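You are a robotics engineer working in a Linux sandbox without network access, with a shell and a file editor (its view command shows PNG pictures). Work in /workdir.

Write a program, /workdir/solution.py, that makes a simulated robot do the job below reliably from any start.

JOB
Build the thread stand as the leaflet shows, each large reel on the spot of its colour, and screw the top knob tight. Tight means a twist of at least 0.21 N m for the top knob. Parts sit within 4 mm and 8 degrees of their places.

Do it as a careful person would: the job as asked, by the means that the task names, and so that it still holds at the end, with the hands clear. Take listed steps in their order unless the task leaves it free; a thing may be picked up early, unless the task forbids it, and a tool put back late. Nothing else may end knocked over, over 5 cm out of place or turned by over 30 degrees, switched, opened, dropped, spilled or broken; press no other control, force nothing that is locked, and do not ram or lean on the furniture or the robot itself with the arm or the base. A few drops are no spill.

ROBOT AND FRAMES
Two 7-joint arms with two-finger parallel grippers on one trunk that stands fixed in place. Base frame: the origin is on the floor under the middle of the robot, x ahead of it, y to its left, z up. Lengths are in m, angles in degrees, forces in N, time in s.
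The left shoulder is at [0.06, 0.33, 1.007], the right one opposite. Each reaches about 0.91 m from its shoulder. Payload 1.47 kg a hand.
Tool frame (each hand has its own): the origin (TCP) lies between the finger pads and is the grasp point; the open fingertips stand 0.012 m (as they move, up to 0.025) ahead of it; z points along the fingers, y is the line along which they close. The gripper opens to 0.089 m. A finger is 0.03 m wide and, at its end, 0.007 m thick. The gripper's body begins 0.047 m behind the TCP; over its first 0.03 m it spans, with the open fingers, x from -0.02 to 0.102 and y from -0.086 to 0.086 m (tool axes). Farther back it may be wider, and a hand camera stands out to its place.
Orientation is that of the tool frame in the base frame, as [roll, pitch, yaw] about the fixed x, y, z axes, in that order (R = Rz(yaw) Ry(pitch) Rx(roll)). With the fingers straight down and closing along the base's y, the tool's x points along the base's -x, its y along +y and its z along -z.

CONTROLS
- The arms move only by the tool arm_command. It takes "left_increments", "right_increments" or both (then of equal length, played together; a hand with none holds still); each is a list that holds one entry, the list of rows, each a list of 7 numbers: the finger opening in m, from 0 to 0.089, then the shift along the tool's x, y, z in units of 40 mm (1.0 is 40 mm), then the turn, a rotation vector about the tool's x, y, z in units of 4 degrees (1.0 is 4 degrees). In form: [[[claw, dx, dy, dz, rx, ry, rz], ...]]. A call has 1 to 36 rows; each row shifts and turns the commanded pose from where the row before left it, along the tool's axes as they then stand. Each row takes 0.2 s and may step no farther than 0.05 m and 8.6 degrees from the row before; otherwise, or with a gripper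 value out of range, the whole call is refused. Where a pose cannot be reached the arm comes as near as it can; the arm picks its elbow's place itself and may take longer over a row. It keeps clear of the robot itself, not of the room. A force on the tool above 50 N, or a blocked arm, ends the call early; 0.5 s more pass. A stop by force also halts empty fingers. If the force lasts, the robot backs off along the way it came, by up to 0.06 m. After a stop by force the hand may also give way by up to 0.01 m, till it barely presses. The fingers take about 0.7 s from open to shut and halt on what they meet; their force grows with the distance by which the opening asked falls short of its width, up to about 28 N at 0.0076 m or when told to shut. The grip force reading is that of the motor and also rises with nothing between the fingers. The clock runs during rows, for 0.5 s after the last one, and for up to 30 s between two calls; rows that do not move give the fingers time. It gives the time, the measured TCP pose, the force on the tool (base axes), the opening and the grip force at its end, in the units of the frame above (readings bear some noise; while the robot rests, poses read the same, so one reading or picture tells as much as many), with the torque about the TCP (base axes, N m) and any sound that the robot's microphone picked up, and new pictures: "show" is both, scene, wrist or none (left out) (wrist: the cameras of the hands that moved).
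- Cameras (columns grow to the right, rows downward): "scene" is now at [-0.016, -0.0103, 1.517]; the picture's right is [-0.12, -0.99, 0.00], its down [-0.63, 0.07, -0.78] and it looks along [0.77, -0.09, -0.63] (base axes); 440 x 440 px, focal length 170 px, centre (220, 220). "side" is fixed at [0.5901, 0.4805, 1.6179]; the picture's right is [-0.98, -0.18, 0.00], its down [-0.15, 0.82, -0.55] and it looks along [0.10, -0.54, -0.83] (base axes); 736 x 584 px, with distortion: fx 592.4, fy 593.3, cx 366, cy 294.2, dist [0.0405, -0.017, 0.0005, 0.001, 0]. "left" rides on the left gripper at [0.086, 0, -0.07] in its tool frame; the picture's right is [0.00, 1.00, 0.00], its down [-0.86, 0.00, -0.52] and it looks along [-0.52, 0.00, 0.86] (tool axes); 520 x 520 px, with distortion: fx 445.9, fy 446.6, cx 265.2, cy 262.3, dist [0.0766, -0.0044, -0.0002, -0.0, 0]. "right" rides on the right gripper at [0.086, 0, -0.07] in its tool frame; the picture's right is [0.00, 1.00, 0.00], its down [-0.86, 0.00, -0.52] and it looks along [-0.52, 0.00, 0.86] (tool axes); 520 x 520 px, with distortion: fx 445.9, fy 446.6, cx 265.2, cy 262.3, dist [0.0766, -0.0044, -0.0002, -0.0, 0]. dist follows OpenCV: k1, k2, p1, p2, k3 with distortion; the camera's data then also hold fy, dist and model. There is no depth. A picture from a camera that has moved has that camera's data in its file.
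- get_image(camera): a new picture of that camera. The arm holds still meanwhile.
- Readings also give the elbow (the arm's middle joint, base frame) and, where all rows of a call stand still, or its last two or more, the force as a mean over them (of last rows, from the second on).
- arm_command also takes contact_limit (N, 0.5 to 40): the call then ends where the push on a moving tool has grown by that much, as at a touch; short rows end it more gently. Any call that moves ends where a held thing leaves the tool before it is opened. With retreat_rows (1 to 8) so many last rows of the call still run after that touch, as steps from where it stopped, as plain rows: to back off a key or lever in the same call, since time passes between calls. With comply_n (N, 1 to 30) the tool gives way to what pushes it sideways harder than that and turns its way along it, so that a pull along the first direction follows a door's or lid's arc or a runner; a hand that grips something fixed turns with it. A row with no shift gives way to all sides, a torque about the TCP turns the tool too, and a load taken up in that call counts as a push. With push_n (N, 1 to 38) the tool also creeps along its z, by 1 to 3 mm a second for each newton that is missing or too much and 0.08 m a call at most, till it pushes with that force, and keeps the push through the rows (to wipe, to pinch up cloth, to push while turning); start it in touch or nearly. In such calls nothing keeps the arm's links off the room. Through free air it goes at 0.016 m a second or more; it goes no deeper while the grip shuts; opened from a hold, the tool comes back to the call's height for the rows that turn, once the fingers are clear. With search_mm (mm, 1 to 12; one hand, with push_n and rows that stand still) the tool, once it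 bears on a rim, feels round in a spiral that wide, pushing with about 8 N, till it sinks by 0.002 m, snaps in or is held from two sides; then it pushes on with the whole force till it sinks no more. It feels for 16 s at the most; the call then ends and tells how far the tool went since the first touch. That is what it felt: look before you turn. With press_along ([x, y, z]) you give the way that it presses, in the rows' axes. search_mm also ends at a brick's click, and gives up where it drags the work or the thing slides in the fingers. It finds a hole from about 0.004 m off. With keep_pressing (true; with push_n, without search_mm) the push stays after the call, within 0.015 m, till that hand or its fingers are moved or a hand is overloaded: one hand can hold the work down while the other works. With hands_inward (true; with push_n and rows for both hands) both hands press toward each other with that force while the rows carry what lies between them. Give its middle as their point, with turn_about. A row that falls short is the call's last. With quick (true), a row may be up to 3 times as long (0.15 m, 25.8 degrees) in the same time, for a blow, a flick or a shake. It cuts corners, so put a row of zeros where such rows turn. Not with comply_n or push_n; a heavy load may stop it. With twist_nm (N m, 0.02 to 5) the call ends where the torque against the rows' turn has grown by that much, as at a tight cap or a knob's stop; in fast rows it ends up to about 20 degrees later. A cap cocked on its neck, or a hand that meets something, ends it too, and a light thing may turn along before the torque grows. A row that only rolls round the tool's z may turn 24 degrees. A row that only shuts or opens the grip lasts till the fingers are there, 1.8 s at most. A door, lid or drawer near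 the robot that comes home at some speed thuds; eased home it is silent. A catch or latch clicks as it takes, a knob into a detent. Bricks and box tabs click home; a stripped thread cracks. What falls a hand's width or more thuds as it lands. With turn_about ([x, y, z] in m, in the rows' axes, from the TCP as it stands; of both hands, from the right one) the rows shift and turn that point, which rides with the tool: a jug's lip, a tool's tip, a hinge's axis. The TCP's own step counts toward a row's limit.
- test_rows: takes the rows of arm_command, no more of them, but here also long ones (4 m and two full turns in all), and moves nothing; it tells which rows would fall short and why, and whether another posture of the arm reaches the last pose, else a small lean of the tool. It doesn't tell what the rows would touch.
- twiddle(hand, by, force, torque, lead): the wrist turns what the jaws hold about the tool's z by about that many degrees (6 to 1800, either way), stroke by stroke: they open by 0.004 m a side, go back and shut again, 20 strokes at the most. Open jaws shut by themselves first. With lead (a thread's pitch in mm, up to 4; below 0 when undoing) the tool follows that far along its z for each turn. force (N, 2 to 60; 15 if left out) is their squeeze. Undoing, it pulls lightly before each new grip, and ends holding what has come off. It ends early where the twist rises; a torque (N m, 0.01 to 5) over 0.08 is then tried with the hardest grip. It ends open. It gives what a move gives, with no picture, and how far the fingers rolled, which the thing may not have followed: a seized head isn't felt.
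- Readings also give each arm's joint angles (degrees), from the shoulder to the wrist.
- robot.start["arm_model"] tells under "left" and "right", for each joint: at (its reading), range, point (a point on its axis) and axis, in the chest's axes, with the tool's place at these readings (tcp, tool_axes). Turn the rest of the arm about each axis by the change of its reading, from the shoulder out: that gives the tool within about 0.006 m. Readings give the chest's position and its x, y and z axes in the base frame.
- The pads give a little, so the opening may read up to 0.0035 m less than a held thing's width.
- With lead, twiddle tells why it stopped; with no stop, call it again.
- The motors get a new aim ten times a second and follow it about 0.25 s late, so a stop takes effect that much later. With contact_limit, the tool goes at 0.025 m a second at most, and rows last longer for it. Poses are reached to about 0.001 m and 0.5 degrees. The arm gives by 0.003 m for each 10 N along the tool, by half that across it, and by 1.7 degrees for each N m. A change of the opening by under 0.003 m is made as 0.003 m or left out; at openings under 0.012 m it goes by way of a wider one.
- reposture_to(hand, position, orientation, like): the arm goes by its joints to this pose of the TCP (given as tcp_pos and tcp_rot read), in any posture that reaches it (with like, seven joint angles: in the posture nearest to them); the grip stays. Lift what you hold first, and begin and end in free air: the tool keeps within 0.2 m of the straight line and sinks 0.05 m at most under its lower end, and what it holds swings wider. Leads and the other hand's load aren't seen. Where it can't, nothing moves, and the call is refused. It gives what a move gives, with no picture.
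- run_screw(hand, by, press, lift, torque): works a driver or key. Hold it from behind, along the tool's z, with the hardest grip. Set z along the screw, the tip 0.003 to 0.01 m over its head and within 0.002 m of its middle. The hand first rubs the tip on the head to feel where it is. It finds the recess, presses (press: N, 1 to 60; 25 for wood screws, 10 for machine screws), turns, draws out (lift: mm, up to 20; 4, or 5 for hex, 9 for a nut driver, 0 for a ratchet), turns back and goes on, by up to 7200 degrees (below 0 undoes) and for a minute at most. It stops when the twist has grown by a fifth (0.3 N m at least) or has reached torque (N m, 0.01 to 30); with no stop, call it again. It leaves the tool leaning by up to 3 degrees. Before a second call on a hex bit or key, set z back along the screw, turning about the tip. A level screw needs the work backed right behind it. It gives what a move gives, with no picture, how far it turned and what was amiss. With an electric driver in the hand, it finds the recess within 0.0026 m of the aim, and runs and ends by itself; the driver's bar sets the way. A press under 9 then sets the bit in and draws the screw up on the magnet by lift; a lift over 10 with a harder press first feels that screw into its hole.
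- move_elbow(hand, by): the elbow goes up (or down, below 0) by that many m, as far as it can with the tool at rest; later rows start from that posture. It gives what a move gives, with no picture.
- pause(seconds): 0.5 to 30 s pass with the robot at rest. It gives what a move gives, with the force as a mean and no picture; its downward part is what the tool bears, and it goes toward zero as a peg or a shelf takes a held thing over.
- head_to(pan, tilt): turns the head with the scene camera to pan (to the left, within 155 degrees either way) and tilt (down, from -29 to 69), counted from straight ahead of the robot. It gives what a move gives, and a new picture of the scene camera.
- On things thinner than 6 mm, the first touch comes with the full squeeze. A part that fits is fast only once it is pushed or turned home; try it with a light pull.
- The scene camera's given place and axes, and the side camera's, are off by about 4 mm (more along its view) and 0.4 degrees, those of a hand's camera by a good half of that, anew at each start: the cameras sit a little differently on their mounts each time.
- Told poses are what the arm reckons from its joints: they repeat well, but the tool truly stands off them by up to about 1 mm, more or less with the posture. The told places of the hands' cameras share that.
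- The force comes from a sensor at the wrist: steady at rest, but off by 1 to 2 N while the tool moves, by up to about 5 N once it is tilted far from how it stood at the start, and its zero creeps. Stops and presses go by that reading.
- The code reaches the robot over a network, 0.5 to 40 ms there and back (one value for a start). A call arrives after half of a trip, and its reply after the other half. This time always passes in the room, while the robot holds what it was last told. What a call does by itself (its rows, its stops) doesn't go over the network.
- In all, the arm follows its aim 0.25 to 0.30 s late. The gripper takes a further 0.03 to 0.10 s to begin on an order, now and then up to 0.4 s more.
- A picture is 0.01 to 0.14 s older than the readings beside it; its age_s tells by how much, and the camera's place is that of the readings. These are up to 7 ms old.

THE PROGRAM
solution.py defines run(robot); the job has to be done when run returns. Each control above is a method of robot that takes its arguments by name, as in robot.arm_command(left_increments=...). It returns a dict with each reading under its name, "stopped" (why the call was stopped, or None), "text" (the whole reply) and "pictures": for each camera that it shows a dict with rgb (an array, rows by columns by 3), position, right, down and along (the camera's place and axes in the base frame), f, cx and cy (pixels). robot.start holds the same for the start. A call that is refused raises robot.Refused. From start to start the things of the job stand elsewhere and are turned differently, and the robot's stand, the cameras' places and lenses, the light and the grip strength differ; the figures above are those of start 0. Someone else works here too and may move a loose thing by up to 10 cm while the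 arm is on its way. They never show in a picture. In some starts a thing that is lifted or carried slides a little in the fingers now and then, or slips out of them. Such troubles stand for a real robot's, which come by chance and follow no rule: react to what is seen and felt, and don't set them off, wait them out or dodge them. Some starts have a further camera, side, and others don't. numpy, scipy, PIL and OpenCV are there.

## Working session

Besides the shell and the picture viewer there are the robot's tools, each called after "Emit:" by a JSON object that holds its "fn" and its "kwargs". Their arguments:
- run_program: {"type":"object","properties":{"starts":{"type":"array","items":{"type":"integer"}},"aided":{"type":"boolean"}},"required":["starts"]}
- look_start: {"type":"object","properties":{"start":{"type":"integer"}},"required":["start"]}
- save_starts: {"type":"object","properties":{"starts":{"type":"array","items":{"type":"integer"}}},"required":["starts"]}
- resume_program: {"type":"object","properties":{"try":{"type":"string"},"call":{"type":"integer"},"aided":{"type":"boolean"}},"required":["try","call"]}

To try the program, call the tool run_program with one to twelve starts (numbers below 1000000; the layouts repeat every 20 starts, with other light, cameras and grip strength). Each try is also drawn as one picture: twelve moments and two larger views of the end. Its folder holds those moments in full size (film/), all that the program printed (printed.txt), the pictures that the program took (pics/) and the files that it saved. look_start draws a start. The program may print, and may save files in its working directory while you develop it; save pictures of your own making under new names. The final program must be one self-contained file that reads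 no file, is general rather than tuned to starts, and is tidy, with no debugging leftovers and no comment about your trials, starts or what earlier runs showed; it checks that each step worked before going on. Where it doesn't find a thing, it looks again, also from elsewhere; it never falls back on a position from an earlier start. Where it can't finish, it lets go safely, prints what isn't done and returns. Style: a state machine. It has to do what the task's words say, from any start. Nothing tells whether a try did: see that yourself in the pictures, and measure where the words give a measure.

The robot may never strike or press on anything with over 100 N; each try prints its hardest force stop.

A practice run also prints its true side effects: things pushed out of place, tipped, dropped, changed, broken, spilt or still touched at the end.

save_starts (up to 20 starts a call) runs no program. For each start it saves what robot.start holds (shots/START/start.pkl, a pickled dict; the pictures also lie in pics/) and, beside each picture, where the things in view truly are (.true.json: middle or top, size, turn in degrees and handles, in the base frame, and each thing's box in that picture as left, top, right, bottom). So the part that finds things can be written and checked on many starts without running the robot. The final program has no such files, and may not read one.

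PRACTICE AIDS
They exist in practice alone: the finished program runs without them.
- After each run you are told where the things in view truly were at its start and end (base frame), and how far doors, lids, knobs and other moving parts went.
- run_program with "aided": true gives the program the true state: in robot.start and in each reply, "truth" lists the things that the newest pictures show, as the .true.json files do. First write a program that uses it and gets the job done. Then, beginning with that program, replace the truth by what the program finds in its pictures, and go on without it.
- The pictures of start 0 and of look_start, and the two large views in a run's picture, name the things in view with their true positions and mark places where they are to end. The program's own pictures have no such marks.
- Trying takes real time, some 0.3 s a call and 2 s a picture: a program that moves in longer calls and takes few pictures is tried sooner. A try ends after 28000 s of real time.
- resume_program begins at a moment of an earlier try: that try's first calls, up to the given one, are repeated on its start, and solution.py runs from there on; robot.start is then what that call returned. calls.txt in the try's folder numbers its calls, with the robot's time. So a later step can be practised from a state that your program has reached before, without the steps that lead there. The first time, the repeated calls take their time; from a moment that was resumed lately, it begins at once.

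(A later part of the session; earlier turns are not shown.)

```bash
cd /workdir && wc -l src/*.py && cat build.sh && cat src/f_job.py
```

```text
  324 src/a_shapes.py
  354 src/b_vision.py
  245 src/c_arms.py
  149 src/d_scene.py
  332 src/e_plan.py
  403 src/f_job.py
 1807 total
#!/bin/bash
# build.sh        -> final solution.py
# build.sh dev    -> solution.py with the logging wrapper (work/devwrap.py) appended
cd /workdir
cat src/*.py > solution.py
if [ -n "$1" ]; then cat work/devwrap.py >> solution.py; fi
if [ -n "$2" ]; then cat "$2" >> solution.py; fi
python3 -m py_compile solution.py && wc -l solution.py


# ---------------------------------------------------------------- the job

LOOKOUTS = [(0.75, 0), (0.7, 0.25), (0.7, -0.25), (0.6, 0.13), (0.6, -0.13), (0.6, 0.4), (0.6, -0.4),
            (0.88, 0.17), (0.88, -0.17), (0.8, 0.45), (0.8, -0.45), (0.45, 0.25), (0.45, -0.25)]
SURVEY_HEIGHT, SURVEY_DISTANCE = 1.2, 0.45
THREAD_PITCH, THREAD_LENGTH = 1.0 * MM, 6.5 * MM
TIGHTENING_TWIST, TIGHT = 0.33, 0.25
MOST_SETBACKS, MOST_CHOICES = 20, 70


class Job:
    """The state machine.  Each state is a method that does one step, checks it, and returns the next state."""

    def __init__(self, robot):
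        self.robot, self.scene = robot, Scene()
        self.arms = [Arm(robot, 'left'), Arm(robot, 'right')]
        self.planner = Planner(self.scene, self.arms)
        self.move, self.choices, self.setbacks, self.surveys = None, 0, 0, 0
        self.stand_in_doubt, self.knob_twist = False, 0.0

    def run(self):
        state = self.prepare
        while state:
            try:
                state = state()
            except (Setback, self.robot.Refused) as trouble:
                print(f'Setback: {trouble}')
                self.setbacks += 1
                if isinstance(trouble, OutOfReach) and self.move:
                    self.planner.barred.append((self.move.arm, self.move.stance))
                state = self.recover if self.setbacks < MOST_SETBACKS else self.finish

    # what several states need

    def park(self, arm):
        if not arm.resting:
            self.fly(arm, arm.rest)

    def fly(self, arm, stance):
        """Takes an empty hand up and over to a place high above this stance."""
        high = self.planner.aloft(arm, arm.stance)
        if high[2] > arm.stance[2] + 5 * MM:
            self.planner.go(arm, high)
        try:
            arm.reposture(self.planner.aloft(arm, stance))
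        except self.robot.Refused:
            self.planner.go(arm, self.planner.aloft(arm, stance))

    def travel(self, arm, stance, opening):
        """Takes an empty hand to this stance, with the other out of its way."""
        for other in self.arms:
            if other is not arm:
                self.park(other)
        self.fly(arm, stance)
        if abs(opening - arm.opening) > MM:
            arm.set_fingers(opening)
        if length((stance - arm.stance)[:3]) > 3 * MM:
            self.planner.go(arm, stance)

    def look_at(self, point, distance, **choice):
        arm, stance = self.planner.lookout(point, distance, **choice)
        if not arm:
            return None
        self.travel(arm, stance, WIDE_OPEN)
        return arm.look()

    def look_down(self, xy):
        return self.look_at(np.r_[xy, self.scene.level or SURVEY_HEIGHT - SURVEY_DISTANCE], SURVEY_DISTANCE)

    def keep_track(self, view, but=None):
        """Notes what a picture shows of the stand and the loose things; returns whether the stand shows."""
        shows = self.scene.track_stand(view)
        self.scene.track_loose(view, but)
        return shows

    def grasp_stance(self):
        move = self.move
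        foot = anchor(move.thing.shape, move.pitch, move.thing.tilt > 20)
        heading = min(self.planner.headings(move.thing), key=lambda h: abs(wrap(h - move.stance[3])))
        move.stance = stances_at(move.thing, np.array([heading]), move.pitch, foot)[0]
        return move.stance

    def placing_stance(self):
        """The stance, near the present heading, in which the held part has its goal's pose."""
        arm, goal = self.move.arm, self.move.goal
        heading = arm.stance_of(arm.pose)[3]
        if goal.seat and goal.shape.period:
            heading += wrap(goal.pose.yaw - arm.held.pose.yaw, goal.shape.period)
        return stances_at(goal, np.array([heading]), pitch_of(arm.grip), arm.grip.p)[0]

    def hover(self, stance):
        return raised(stance, self.planner.lift(self.move.goal) if self.move.goal.seat else OVER_BOARD)

    def measure_grip(self, view):
        """Measures how the part lies in the fingers, where it may have slid or swung."""
        arm, thing = self.move.arm, self.move.thing
        others, pad = self.scene.others(thing), arm.pose.carry(UP * 10 * MM)
        fit = view.fit(thing, others, 3 * MM, (3 * MM, 2, 4))
        if fit.score < 0.68:
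            fits = []
            for pitch, sunk in itertools.product(range(-24, 25, 6), np.array([-3, 3, 9, 15]) * MM):
                swung = Pose(pad, Rotation.from_rotvec(pitch * arm.pose.R[:, 1], degrees=True).as_matrix())
                guess = Thing(thing.kind, (swung @ thing.pose.shifted(-pad)).shifted(-sunk * UP))
                fits.append(view.fit(guess, others, 8 * MM, (4 * MM, 4, 4), (9, 5)))
            fits = [view.fit(Thing(thing.kind, rough.pose), others, 0, (4 * MM, 4, 4))
                    for rough in sorted(fits, key=lambda rough: -rough.score)[:6]]
            best = max(fits, key=lambda other: other.score)
            fit = best if best.score > fit.score + 0.1 else fit
        if fit.score > 0.45:
            thing.pose = fit.pose
            arm.hold(thing)

    # getting ready

    def prepare(self):
        """Turns both hands so that their cameras face the work."""
        for arm in self.arms * 2:
            if not arm.resting:
                try:
                    arm.reposture(arm.rest)
                except self.robot.Refused:
                    continue
        if not all(arm.resting for arm in self.arms):
            print('The arms cannot get ready.')
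            return self.finish
        return self.find_base

    def find_base(self):
        """Finds the base, and by its size in the picture the height of the board."""
        scene = self.scene
        for xy in LOOKOUTS:
            view = self.look_down(xy)
            found = view and Finder(view).find(['base'], np.arange(0.6, 0.93, 0.008), Finder.UPRIGHT, [], (0.02, 0.2, 5))
            view = found and self.look_at(found[0].pose.p, 0.4)
            fit = view and view.fit(found[0], [], 8 * MM, (0.02, 0.1, 5))
            if fit and fit.score > 0.6:
                scene.level = fit.pose.p[2]
                scene.add([Thing('base', Pose(fit.pose.p, turn('z', fit.pose.yaw)))])
                return self.survey
        print('The base is nowhere to be seen.')
        return self.finish

    def find_stand(self):
        """Finds the stand again after it was moved."""
        for offset in [(0, 0), *polar(0.08, np.arange(0, 360, 90))]:
            view = self.look_down(self.scene.base.pose.p[:2] + offset)
            if view and any(self.scene.track_stand(view, reach, yaw) for reach, yaw in ((0.01, 4), (0.13, 30))):
                self.keep_track(view)
                self.stand_in_doubt = False
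                return self.choose
        print('The stand is nowhere to be seen.')
        return self.finish

    def survey(self):
        """Looks for the missing parts, first where they were last seen and then all over the board."""
        scene = self.scene
        near = [scene.last_seen[kind][:2] for kind in scene.missing if kind in scene.last_seen]
        places = sorted(LOOKOUTS, key=lambda xy: length(xy - near[0])) if near else LOOKOUTS
        for count, xy in enumerate(near + places):
            close = count < len(near) and self.look_at(np.r_[xy, scene.level], 0.33)
            view = close or self.look_down(xy)
            if view:
                if self.keep_track(view) is False:
                    scene.track_stand(view, 0.13, 30)
                scene.discover(view, thorough=bool(near) or count > 3 or self.surveys > 0)
            if not scene.missing:
                self.surveys = 0
                return self.examine
        self.surveys, scene.phantoms = self.surveys + 1, []
        if self.surveys < 2:
            return self.survey
        print('Not found: ' + ', '.join(scene.missing))
        return self.finish

    def examine(self):
        """Looks closely at one end of each part that seems to lie on its side, to tell its top from its bottom."""
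        scene = self.scene
        for thing in scene.loose:
            if 20 < thing.tilt < 160:
                view = self.look_at(thing.middle, 0.2, headings=self.planner.headings(thing), tilts=(60, 0, 55, 10))
                fit = view and view.fit(thing, scene.others(thing), 10 * MM, (3 * MM, 8, 10))
                if fit and fit.score > 0.5:
                    thing.pose = fit.pose
                    if view.is_flipped(thing, scene.others(thing)):
                        thing.pose = thing.flipped().pose
                elif fit and fit.in_view > 0.6:
                    scene.forget(thing)
                    scene.phantoms.append(thing.middle[:2])
        return self.choose

    # choosing

    def choose(self):
        """Decides on the next move: to draw the stand into reach, or to fill a seat of the leaflet's next step."""
        scene, planner = self.scene, self.planner
        self.move, self.choices = None, self.choices + 1
        if self.choices > MOST_CHOICES:
            return self.finish
        if self.stand_in_doubt:
            return self.find_stand
        if scene.missing:
            return self.survey
        if not scene.open_seats():
            return self.inspect
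        if planner.screwing_stretch(scene.base.pose.p[None, :2])[0] > FULL_STRETCH - 5 * MM:
            self.move = planner.drawing_move()
        else:
            self.move = planner.seating_move(scene.open_seats()[0])
        if not self.move:
            print('No way to go on was found.')
            return self.finish
        return self.approach

    # one move

    def approach(self):
        """Stops just short of the part and makes sure that it is still there, and which way up."""
        scene, arm, thing = self.scene, self.move.arm, self.move.thing
        self.travel(arm, raised(self.grasp_stance(), standoff(thing)), thing.shape.grip + PLAY * (1 + (thing is scene.base)))
        view = arm.look()
        shows = self.keep_track(view, but=thing)
        if thing in scene.stand:
            self.stand_in_doubt = not shows
            return self.grasp if shows else self.choose
        fit = view.fit(thing, scene.others(thing), 6 * MM, (3 * MM, 0.3 if thing.tilt < 3 else 4, 5))
        if fit.score < 0.5:
            scene.forget(thing)
            return self.choose
        thing.pose = fit.pose
        if not 20 < thing.tilt < 160 and view.is_flipped(thing, scene.others(thing)):
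            thing.pose = thing.flipped().pose
            return self.choose
        return self.grasp

    def grasp(self):
        arm, thing = self.move.arm, self.move.thing
        stance = self.grasp_stance()
        arm.nudge(raised(stance, standoff(thing)), 1.2 * MM)
        if arm.descend(standoff(thing)) and arm.pose.p[2] > stance[2] + 3 * MM:
            raise Setback(f'the fingers met something above the {thing.kind}')
        arm.set_fingers(0)
        if not -6 * MM < arm.gap - thing.shape.grip < 4 * MM:
            raise Setback(f'the fingers did not get the {thing.kind}')
        if thing in self.scene.stand:
            return self.draw
        aside = arm.pose.R[:, 1]
        thing.pose = thing.pose.shifted(aside * (aside @ (arm.pose.p - thing.middle)))
        arm.hold(thing)
        return self.carry

    def draw(self):
        """Slides the stand over the board."""
        arm, base, goal = self.move.arm, self.scene.base, self.move.goal
        start = arm.pose.p
        self.stand_in_doubt = True
        arm.follow([arm.stance + np.r_[(goal.pose.p - self.move.thing.pose.p)[:2], 0, 0, 0]], 10 * MM)
        self.scene.move_stand(base.pose, base.pose.shifted(arm.pose.p - start))
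        arm.let_go(2 * PLAY)
        arm.move([raised(arm.stance, standoff(self.move.thing))])
        return self.choose

    def carry(self):
        move, planner = self.move, self.planner
        stance = planner.placing_stance(move.arm, move.goal)
        if stance is None:
            raise Setback(f'there is no room to put down the {move.thing.kind}')
        move.stance = stance
        planner.go(move.arm, self.hover(stance), to_stand=bool(move.goal.seat))
        return self.align

    def align(self):
        """Measures the held part and its seat in one picture and brings the one over the other."""
        scene, arm, goal = self.scene, self.move.arm, self.move.goal
        for _ in range(4):
            view = arm.look()
            self.measure_grip(view)
            if goal.seat:
                shows = scene.track_stand(view)
                if goal.seat.on_post and goal.kind != 'knob':
                    shows = scene.track_stud(view) or shows
                if shows is False:
                    self.stand_in_doubt = True
                    raise Setback('the stand is not where it was')
                goal.pose = scene.seat_pose(goal.seat)
            hover = self.hover(self.placing_stance())
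            off = hover - arm.stance_of(arm.pose)
            arm.nudge(hover, 0.5 * MM if goal.seat else 2 * MM)
            if length(off[:2]) < 3 * MM and length(off[3:]) < 2:
                return self.lower
        raise Setback(f'the {goal.kind} cannot be brought over its place')

    def lower(self):
        """Lowers the part by touch until it bears on its seat, feeling for the hole if it stops short."""
        arm, goal = self.move.arm, self.move.goal
        threaded = goal.seat and goal.kind == 'knob'
        seated = self.placing_stance()[2] + (THREAD_LENGTH if threaded else 0)
        for _ in range(4):
            arm.descend(arm.stance[2] - seated + 4 * MM)
            short = arm.pose.p[2] - seated
            if short < 2.5 * MM or (not goal.seat and short < 6 * MM):
                return self.screw if threaded else self.release
            if goal.seat:
                arm.feel_in(2 * MM if goal.seat.on_post else 4 * MM, 6)
        raise Setback(f'the {goal.kind} does not go down to its place')

    def screw(self):
        """Starts the knob on its thread under a light push, and turns it down until the twist rises."""
        arm = self.move.arm
        arm.roll(64, 8, push_n=4)
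        arm.held = None
        for turns in (4, 3, 2):
            if arm.twiddle(360 * turns, THREAD_PITCH, TIGHTENING_TWIST):
                break
        return self.test_knob

    def test_knob(self):
        """Measures the twist that the knob takes to turn on."""
        arm = self.move.arm
        for _ in range(3):
            slack = arm.twist
            arm.set_fingers(0)
            arm.roll(3, 0.5)
            self.knob_twist = abs(arm.twist - slack)
            if self.knob_twist > TIGHT:
                break
            arm.twiddle(360, THREAD_PITCH, TIGHTENING_TWIST)
        return self.release

    def release(self):
        """Lets go, draws back, and checks that the part sits where it should."""
        scene, arm, thing, goal = self.scene, self.move.arm, self.move.thing, self.move.goal
        arm.let_go()
        thing.pose = goal.pose
        arm.move([raised(arm.stance, standoff(goal))])
        view = arm.look()
        thing.seat = goal.seat
        self.keep_track(view, but=thing)
        fit = view.fit(thing, scene.others(thing), 5 * MM, (10 * MM, 1, 4))
        if fit.score < 0.45:
            scene.forget(thing)
        elif goal.seat and length(fit.pose.p - thing.pose.p) < 4 * MM and angle_between(fit.pose.axis, UP) < 5:
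            thing.pose = Pose(np.r_[fit.pose.p[:2], thing.pose.p[2]], turn('z', fit.pose.yaw))
            print(f'The {goal.seat.name} is in place.')
        else:
            thing.pose, thing.seat = fit.pose, None
        return self.choose

    # troubles and the end

    def recover(self):
        """After a setback: puts back what is still held, frees the hand, and forgets what is no longer sure."""
        scene, move = self.scene, self.move
        self.move = None
        for arm in self.arms:
            if arm.held and not arm.has_slipped:
                self.move = self.planner.putting_back(arm)
                if self.move:
                    return self.carry
                self.put_down(arm)
            elif arm.held or arm.opening == 0:
                arm.let_go()
            if move and move.arm is arm:
                if move.thing in scene.loose:
                    scene.forget(move.thing)
                arm.move([raised(arm.stance, 20 * MM)])
        return self.choose if scene.base else self.find_base

    def put_down(self, arm):
        arm.descend(arm.stance[2] - self.scene.level)
        arm.let_go()

    def inspect(self):
        """Looks the finished stand over."""
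        scene = self.scene
        view = self.look_at(scene.base.pose.carry(UP * COLUMN_TOP), 0.3)
        if view:
            scene.track_stand(view)
            for thing in scene.others(scene.base):
                fit = view.fit(thing, scene.others(thing), 3 * MM, (2 * MM, 0.5, 4))
                if fit.in_view > 0.6 and fit.score < 0.3:
                    print(f'The {thing.seat.name} no longer shows in its place.')
        return self.finish

    def finish(self):
        """Lets go of everything, takes the hands clear and tells what is not done."""
        for arm in self.arms:
            try:
                if arm.held and not arm.has_slipped:
                    self.put_down(arm)
                elif arm.held or arm.opening == 0:
                    arm.let_go()
                self.park(arm)
            except (Setback, self.robot.Refused) as trouble:
                print(f'The {arm.side} arm stays where it is: {trouble}')
        undone = [seat.name for step in self.scene.open_seats() for seat in step]
        undone += ['tightening the knob'] if self.knob_twist < TIGHT else []
        print('Not done: ' + ', '.join(undone) if undone else f'The stand is built; its knob takes {self.knob_twist:.2f} N m.')


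def run(robot):
    Job(robot).run()
```

```bash
cd /workdir && cat src/c_arms.py
```

```text
# ---------------------------------------------------------------- the arms
# A stance of a hand is (x, y, z, heading, tilt): the fingers close level and point tilt degrees out from
# straight down toward the heading, with the camera on that side.

WIDE_OPEN = 89 * MM
CAMERA_PLACE, CAMERA_TILT = np.array([86, 0, -70]) * MM, 31
SHOULDER, FULL_STRETCH = np.array([0.06, 0.33, 0]), 0.640


class Setback(Exception):
    """A step that did not work and can be tried again."""


class OutOfReach(Setback):
    """A stance that the arm cannot take after all."""


def tool_axes(stances):
    heading, tilt = np.radians(stances[..., 3]), np.radians(stances[..., 4:])
    ahead = np.stack([np.cos(heading), np.sin(heading), 0 * heading], -1)
    return np.stack([ahead * np.cos(tilt) + UP * np.sin(tilt), np.cross(ahead, UP),
                     ahead * np.sin(tilt) - UP * np.cos(tilt)], -1)


def tool_pose(stance):
    return Pose(stance[:3], tool_axes(stance))


def raised(stance, by):
    return stance + np.multiply.outer(by, (0, 0, 1, 0, 0))


def hand_balls(gap):
    """Balls (x, y, z, radius) in the tool's frame that together hold the hand, its camera and the wrist."""
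    tip, half = fingertip(gap) / MM, gap / 2 / MM
    side = [(x, half + 3.5, tip - 3.5, 4) for x in (-11.5, 0, 11.5)]
    side += [(x, half + 7, tip - back, 7.5) for x in (-8, 8) for back in (17, 28, 38)]
    side += [(0, half + 20, tip - 50, 12), (0, half + 32, tip - 62, 12), (0, min(half + 40, 76), tip - 76, 12)]
    side += [(x, y, -60, 14) for x in (-8, 8) for y in (10, 30)]
    side += [(0, 50, -85, 15), (0, 25, -78, 29), (0, 15, -105, 37), (0, 15, -135, 37), (-51, 8, -92, 12), (-51, 8, -113, 12)]
    middle = [(91, 0, -83, 21), (70, 0, -102, 16), (50, 0, -114, 16)] + [(0, 0, z, 42) for z in range(-170, -290, -35)]
    return np.r_[side, np.array(side) * (1, -1, 1, 1), middle] * MM


class Linkage:
    """An arm's joints.  Rows turn them by the least steps that serve, which can wind them up to their stops."""

    def __init__(self, model, chest):
        self.points, self.axes = np.add(model['point'], chest), unit(model['axis'])
        self.home, self.ranges = np.array(model['at']), np.array(model['range'])
        self.tool = Pose(np.add(model['tcp'], chest), np.transpose(model['tool_axes']))

    def toward(self, joints, goal):
        """The joint angles after one step toward this pose of the tool."""
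        links = [Pose(np.zeros(3))]
        turns = Rotation.from_rotvec(self.axes * (joints - self.home)[:, None], degrees=True).as_matrix()
        for point, R in zip(self.points, turns):
            links.append(links[-1] @ Pose(point - R @ point, R))
        tool = links[-1] @ self.tool
        axes = [link.R @ axis for link, axis in zip(links, self.axes)]
        levers = [tool.p - link.carry(point) for link, point in zip(links, self.points)]
        jacobian = np.c_[np.cross(axes, levers), axes]
        off = np.r_[goal.p - tool.p, Rotation.from_matrix(goal.R @ tool.R.T).as_rotvec()]
        step = np.degrees(jacobian @ np.linalg.solve(jacobian.T @ jacobian + 1e-6 * np.eye(6), off))
        return joints + step * min(1, 20 / (np.abs(step).max() + 1e-9))

    def strain(self, joints, path):
        """A cost for how fast, how far and how near to their stops the joints turn along these stances."""
        for _ in range(8):
            joints = self.toward(joints, tool_pose(path[0]))
        course = [joints]
        for a, b in zip(path, path[1:]):
            count = int(max(length((b - a)[:3]) / (15 * MM), length((b - a)[3:]) / 4)) + 1
            for stance in np.linspace(a, b, count + 1)[1:]:
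                course.append(self.toward(course[-1], tool_pose(stance)))
        room = np.minimum(course - self.ranges[:, 0], self.ranges[:, 1] - course).min()
        fastest, farthest = np.abs(np.diff(course, axis=0)).max(), np.abs(course - joints)[:, [2, 4]].max()
        return (fastest / 10) ** 2 + (farthest / 80) ** 2 + (max(35 - room, 0) / 8) ** 2


class Arm:
    """One arm: it keeps track of the commanded pose and of what the fingers hold."""

    def __init__(self, robot, side):
        self.robot, self.side, self.reading = robot, side, robot.start
        self.outward = 1 if side == 'left' else -1
        self.shoulder = self.reading['chest position'] + SHOULDER * (1, self.outward, 1)
        self.linkage = Linkage(self.reading['arm_model'][side], self.reading['chest position'])
        self.rest = np.array([0.45, 0.45 * self.outward, 1.1, 0, CAMERA_TILT])
        self.opening, self.mount_errors = WIDE_OPEN, []
        self.held = self.grip = None
        self.aim, self.stance = self.pose, np.zeros(5)

    @property
    def pose(self):
        turned_by = Rotation.from_euler('xyz', self.reading[f'{self.side}_tcp_rot'], degrees=True)
        return Pose(np.array(self.reading[f'{self.side}_tcp_pos']), turned_by.as_matrix())

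    @property
    def gap(self):
        return self.reading[f'{self.side}_finger_gap']

    @property
    def joints(self):
        return np.array(self.reading[f'{self.side}_joint angles'])

    @property
    def twist(self):
        """The torque with which the hand turns clockwise, seen from above."""
        return self.reading[f'{self.side}_ft_torque'][2]

    @property
    def has_slipped(self):
        return self.gap < 0.6 * self.held.shape.grip

    @property
    def resting(self):
        return length(self.stance[:3] - self.rest[:3]) < 0.03

    def stance_of(self, pose):
        heading = self.stance[3] + wrap(bearing(pose.R[:, 1]) + 90 - self.stance[3])
        return np.r_[pose.p, heading, bearing((-pose.R[2, 2], pose.R[2, 0]))]

    def wrist(self, stances):
        """The middle of the wrist, turned as near to the shoulder as it can be."""
        along = tool_axes(stances)[..., 2]
        behind = stances[..., :3] - 0.247 * along
        inward = self.shoulder - behind
        return behind + 0.076 * unit(inward - (inward * along).sum(-1, keepdims=True) * along)

    def stretch(self, stances):
        return np.linalg.norm(self.wrist(stances) - self.shoulder, axis=-1)

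    def upright(self, stance):
        """Joint angles that have the arm in the upright plane toward this stance."""
        return np.array([-self.outward * bearing(self.wrist(stance) - self.shoulder), 15, 0, 100, 0, 40, 0])

    def take_note(self, reply, aim=None):
        """Keeps a reply; without an aim, the commanded pose is the measured one."""
        self.reading = reply
        self.aim = aim or self.pose
        self.stance = self.stance_of(self.aim)
        if self.held:
            self.held.pose = self.pose @ self.grip
            if self.has_slipped:
                raise Setback(f'the {self.held.kind} slipped out of the {self.side} hand')

    def command(self, poses, **options):
        """Plays one row for each pose; returns why the call was stopped, if it was."""
        steps = [a.inverse() @ b for a, b in zip([self.aim, *poses], poses)]
        rows = [[float(n) for n in (self.opening, *step.p / 0.04, *Rotation.from_matrix(step.R).as_rotvec(degrees=True) / 4)]
                for step in steps]
        increments = {f'{self.side}_increments': [rows]}
        if not options and length(poses[-1].p - self.aim.p) > 0.03:
            if 'fall short' in self.robot.test_rows(**increments)['text']:
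                raise OutOfReach(f'the {self.side} arm cannot go that way')
        reply = self.robot.arm_command(**increments, **options)
        self.take_note(reply, None if reply['stopped'] or options.keys() - {'contact_limit'} else poses[-1])
        return reply['stopped']

    def follow(self, path, step=30 * MM, **options):
        """Goes through these stances, with a halt at each sharp corner; returns why it stopped early, if it did."""
        poses, course = [], None
        for a, b in zip([self.stance, *path], path):
            if length((b - a)[:3]) > 4 * MM:
                poses += [tool_pose(a)] * 2 * (course is not None and angle_between(course, (b - a)[:3]) > 50)
                course = (b - a)[:3]
            count = int(max(length((b - a)[:3]) / step, length((b - a)[3:]) / 7.5) + 0.999) or 1
            poses += [tool_pose(stance) for stance in np.linspace(a, b, count + 1)[1:]]
        for first in range(0, len(poses), 36):
            stopped = self.command(poses[first:first + 36], **options)
            if stopped:
                return stopped
        return None

    def move(self, path, step=30 * MM):
        """Goes through these stances in free air, and makes sure that it has arrived."""
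        for _ in range(2):
            if self.follow([*path, path[-1]], step):
                raise Setback(f'the {self.side} hand met something on its way')
            if length(self.pose.p - self.aim.p) < 2.5 * MM and angle_between(self.pose.axis, self.aim.axis) < 1.2:
                return
            self.take_note(self.reading)
            path = path[-1:]
        raise OutOfReach(f'the {self.side} hand did not arrive')

    def nudge(self, stance, within):
        """Makes the measured stance this one, nearby."""
        for _ in range(2):
            off = stance - self.stance_of(self.pose)
            if length(off[:2]) < within and abs(off[2]) < 1.5 * MM and length(off[3:]) < 0.4:
                return
            self.move([self.stance + off], 10 * MM)

    def descend(self, by, force=4):
        """Goes straight down until it touches something."""
        return self.follow([raised(self.stance, -by)], 5 * MM, contact_limit=force)

    def feel_in(self, radius, force):
        """Presses down and feels round in a spiral until what it holds sinks."""
        down = [float(n) for n in -self.aim.R[2]]
        self.command([self.aim] * 2, push_n=force, search_mm=radius / MM, press_along=down)

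    def roll(self, by, step, **options):
        """Turns clockwise about the line of the fingers; returns why it stopped early, if it did."""
        turns = np.arange(step, by + step / 2, step)
        return self.command([self.aim @ Pose(np.zeros(3), turn('z', angle)) for angle in turns], **options)

    def twiddle(self, by, lead, torque):
        """Screws down what lies between the fingers, stroke by stroke; returns why it stopped early, if it did."""
        reply = self.robot.twiddle(hand=self.side, by=by, lead=lead / MM, torque=torque)
        self.take_note(reply)
        self.opening = self.gap
        return reply['stopped']

    def set_fingers(self, opening):
        self.opening = min(opening, WIDE_OPEN)
        self.command([self.aim] * 2)

    def hold(self, thing):
        self.held, self.grip = thing, self.pose.inverse() @ thing.pose

    def let_go(self, play=12 * MM):
        self.held = None
        self.set_fingers(self.gap + play)

    def reposture(self, stance):
        """Goes by the joints to this stance, with the arm in an upright plane; rows alone let the elbow wander."""
        angles = Rotation.from_matrix(tool_axes(stance)).as_euler('xyz', degrees=True)
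        reply = self.robot.reposture_to(hand=self.side, position=stance[:3].tolist(), orientation=angles.tolist(),
                                        like=self.upright(stance).tolist())
        self.stance = stance
        self.take_note(reply)
        if reply['stopped']:
            raise Setback(f'the {self.side} hand met something on its way')

    def look(self):
        """A new view.  The first few with the fingers wide open also tell how the camera sits on its mount."""
        picture = self.robot.get_image(camera=self.side)['pictures'][self.side]
        if self.gap > WIDE_OPEN - 0.6 * MM and len(self.mount_errors) < 3:
            error = View(picture, self.pose, self.gap, np.zeros(3)).mount_error()
            self.mount_errors += [] if error is None else [error]
        return View(picture, self.pose, self.gap, np.median(self.mount_errors or [np.zeros(3)], axis=0))
```

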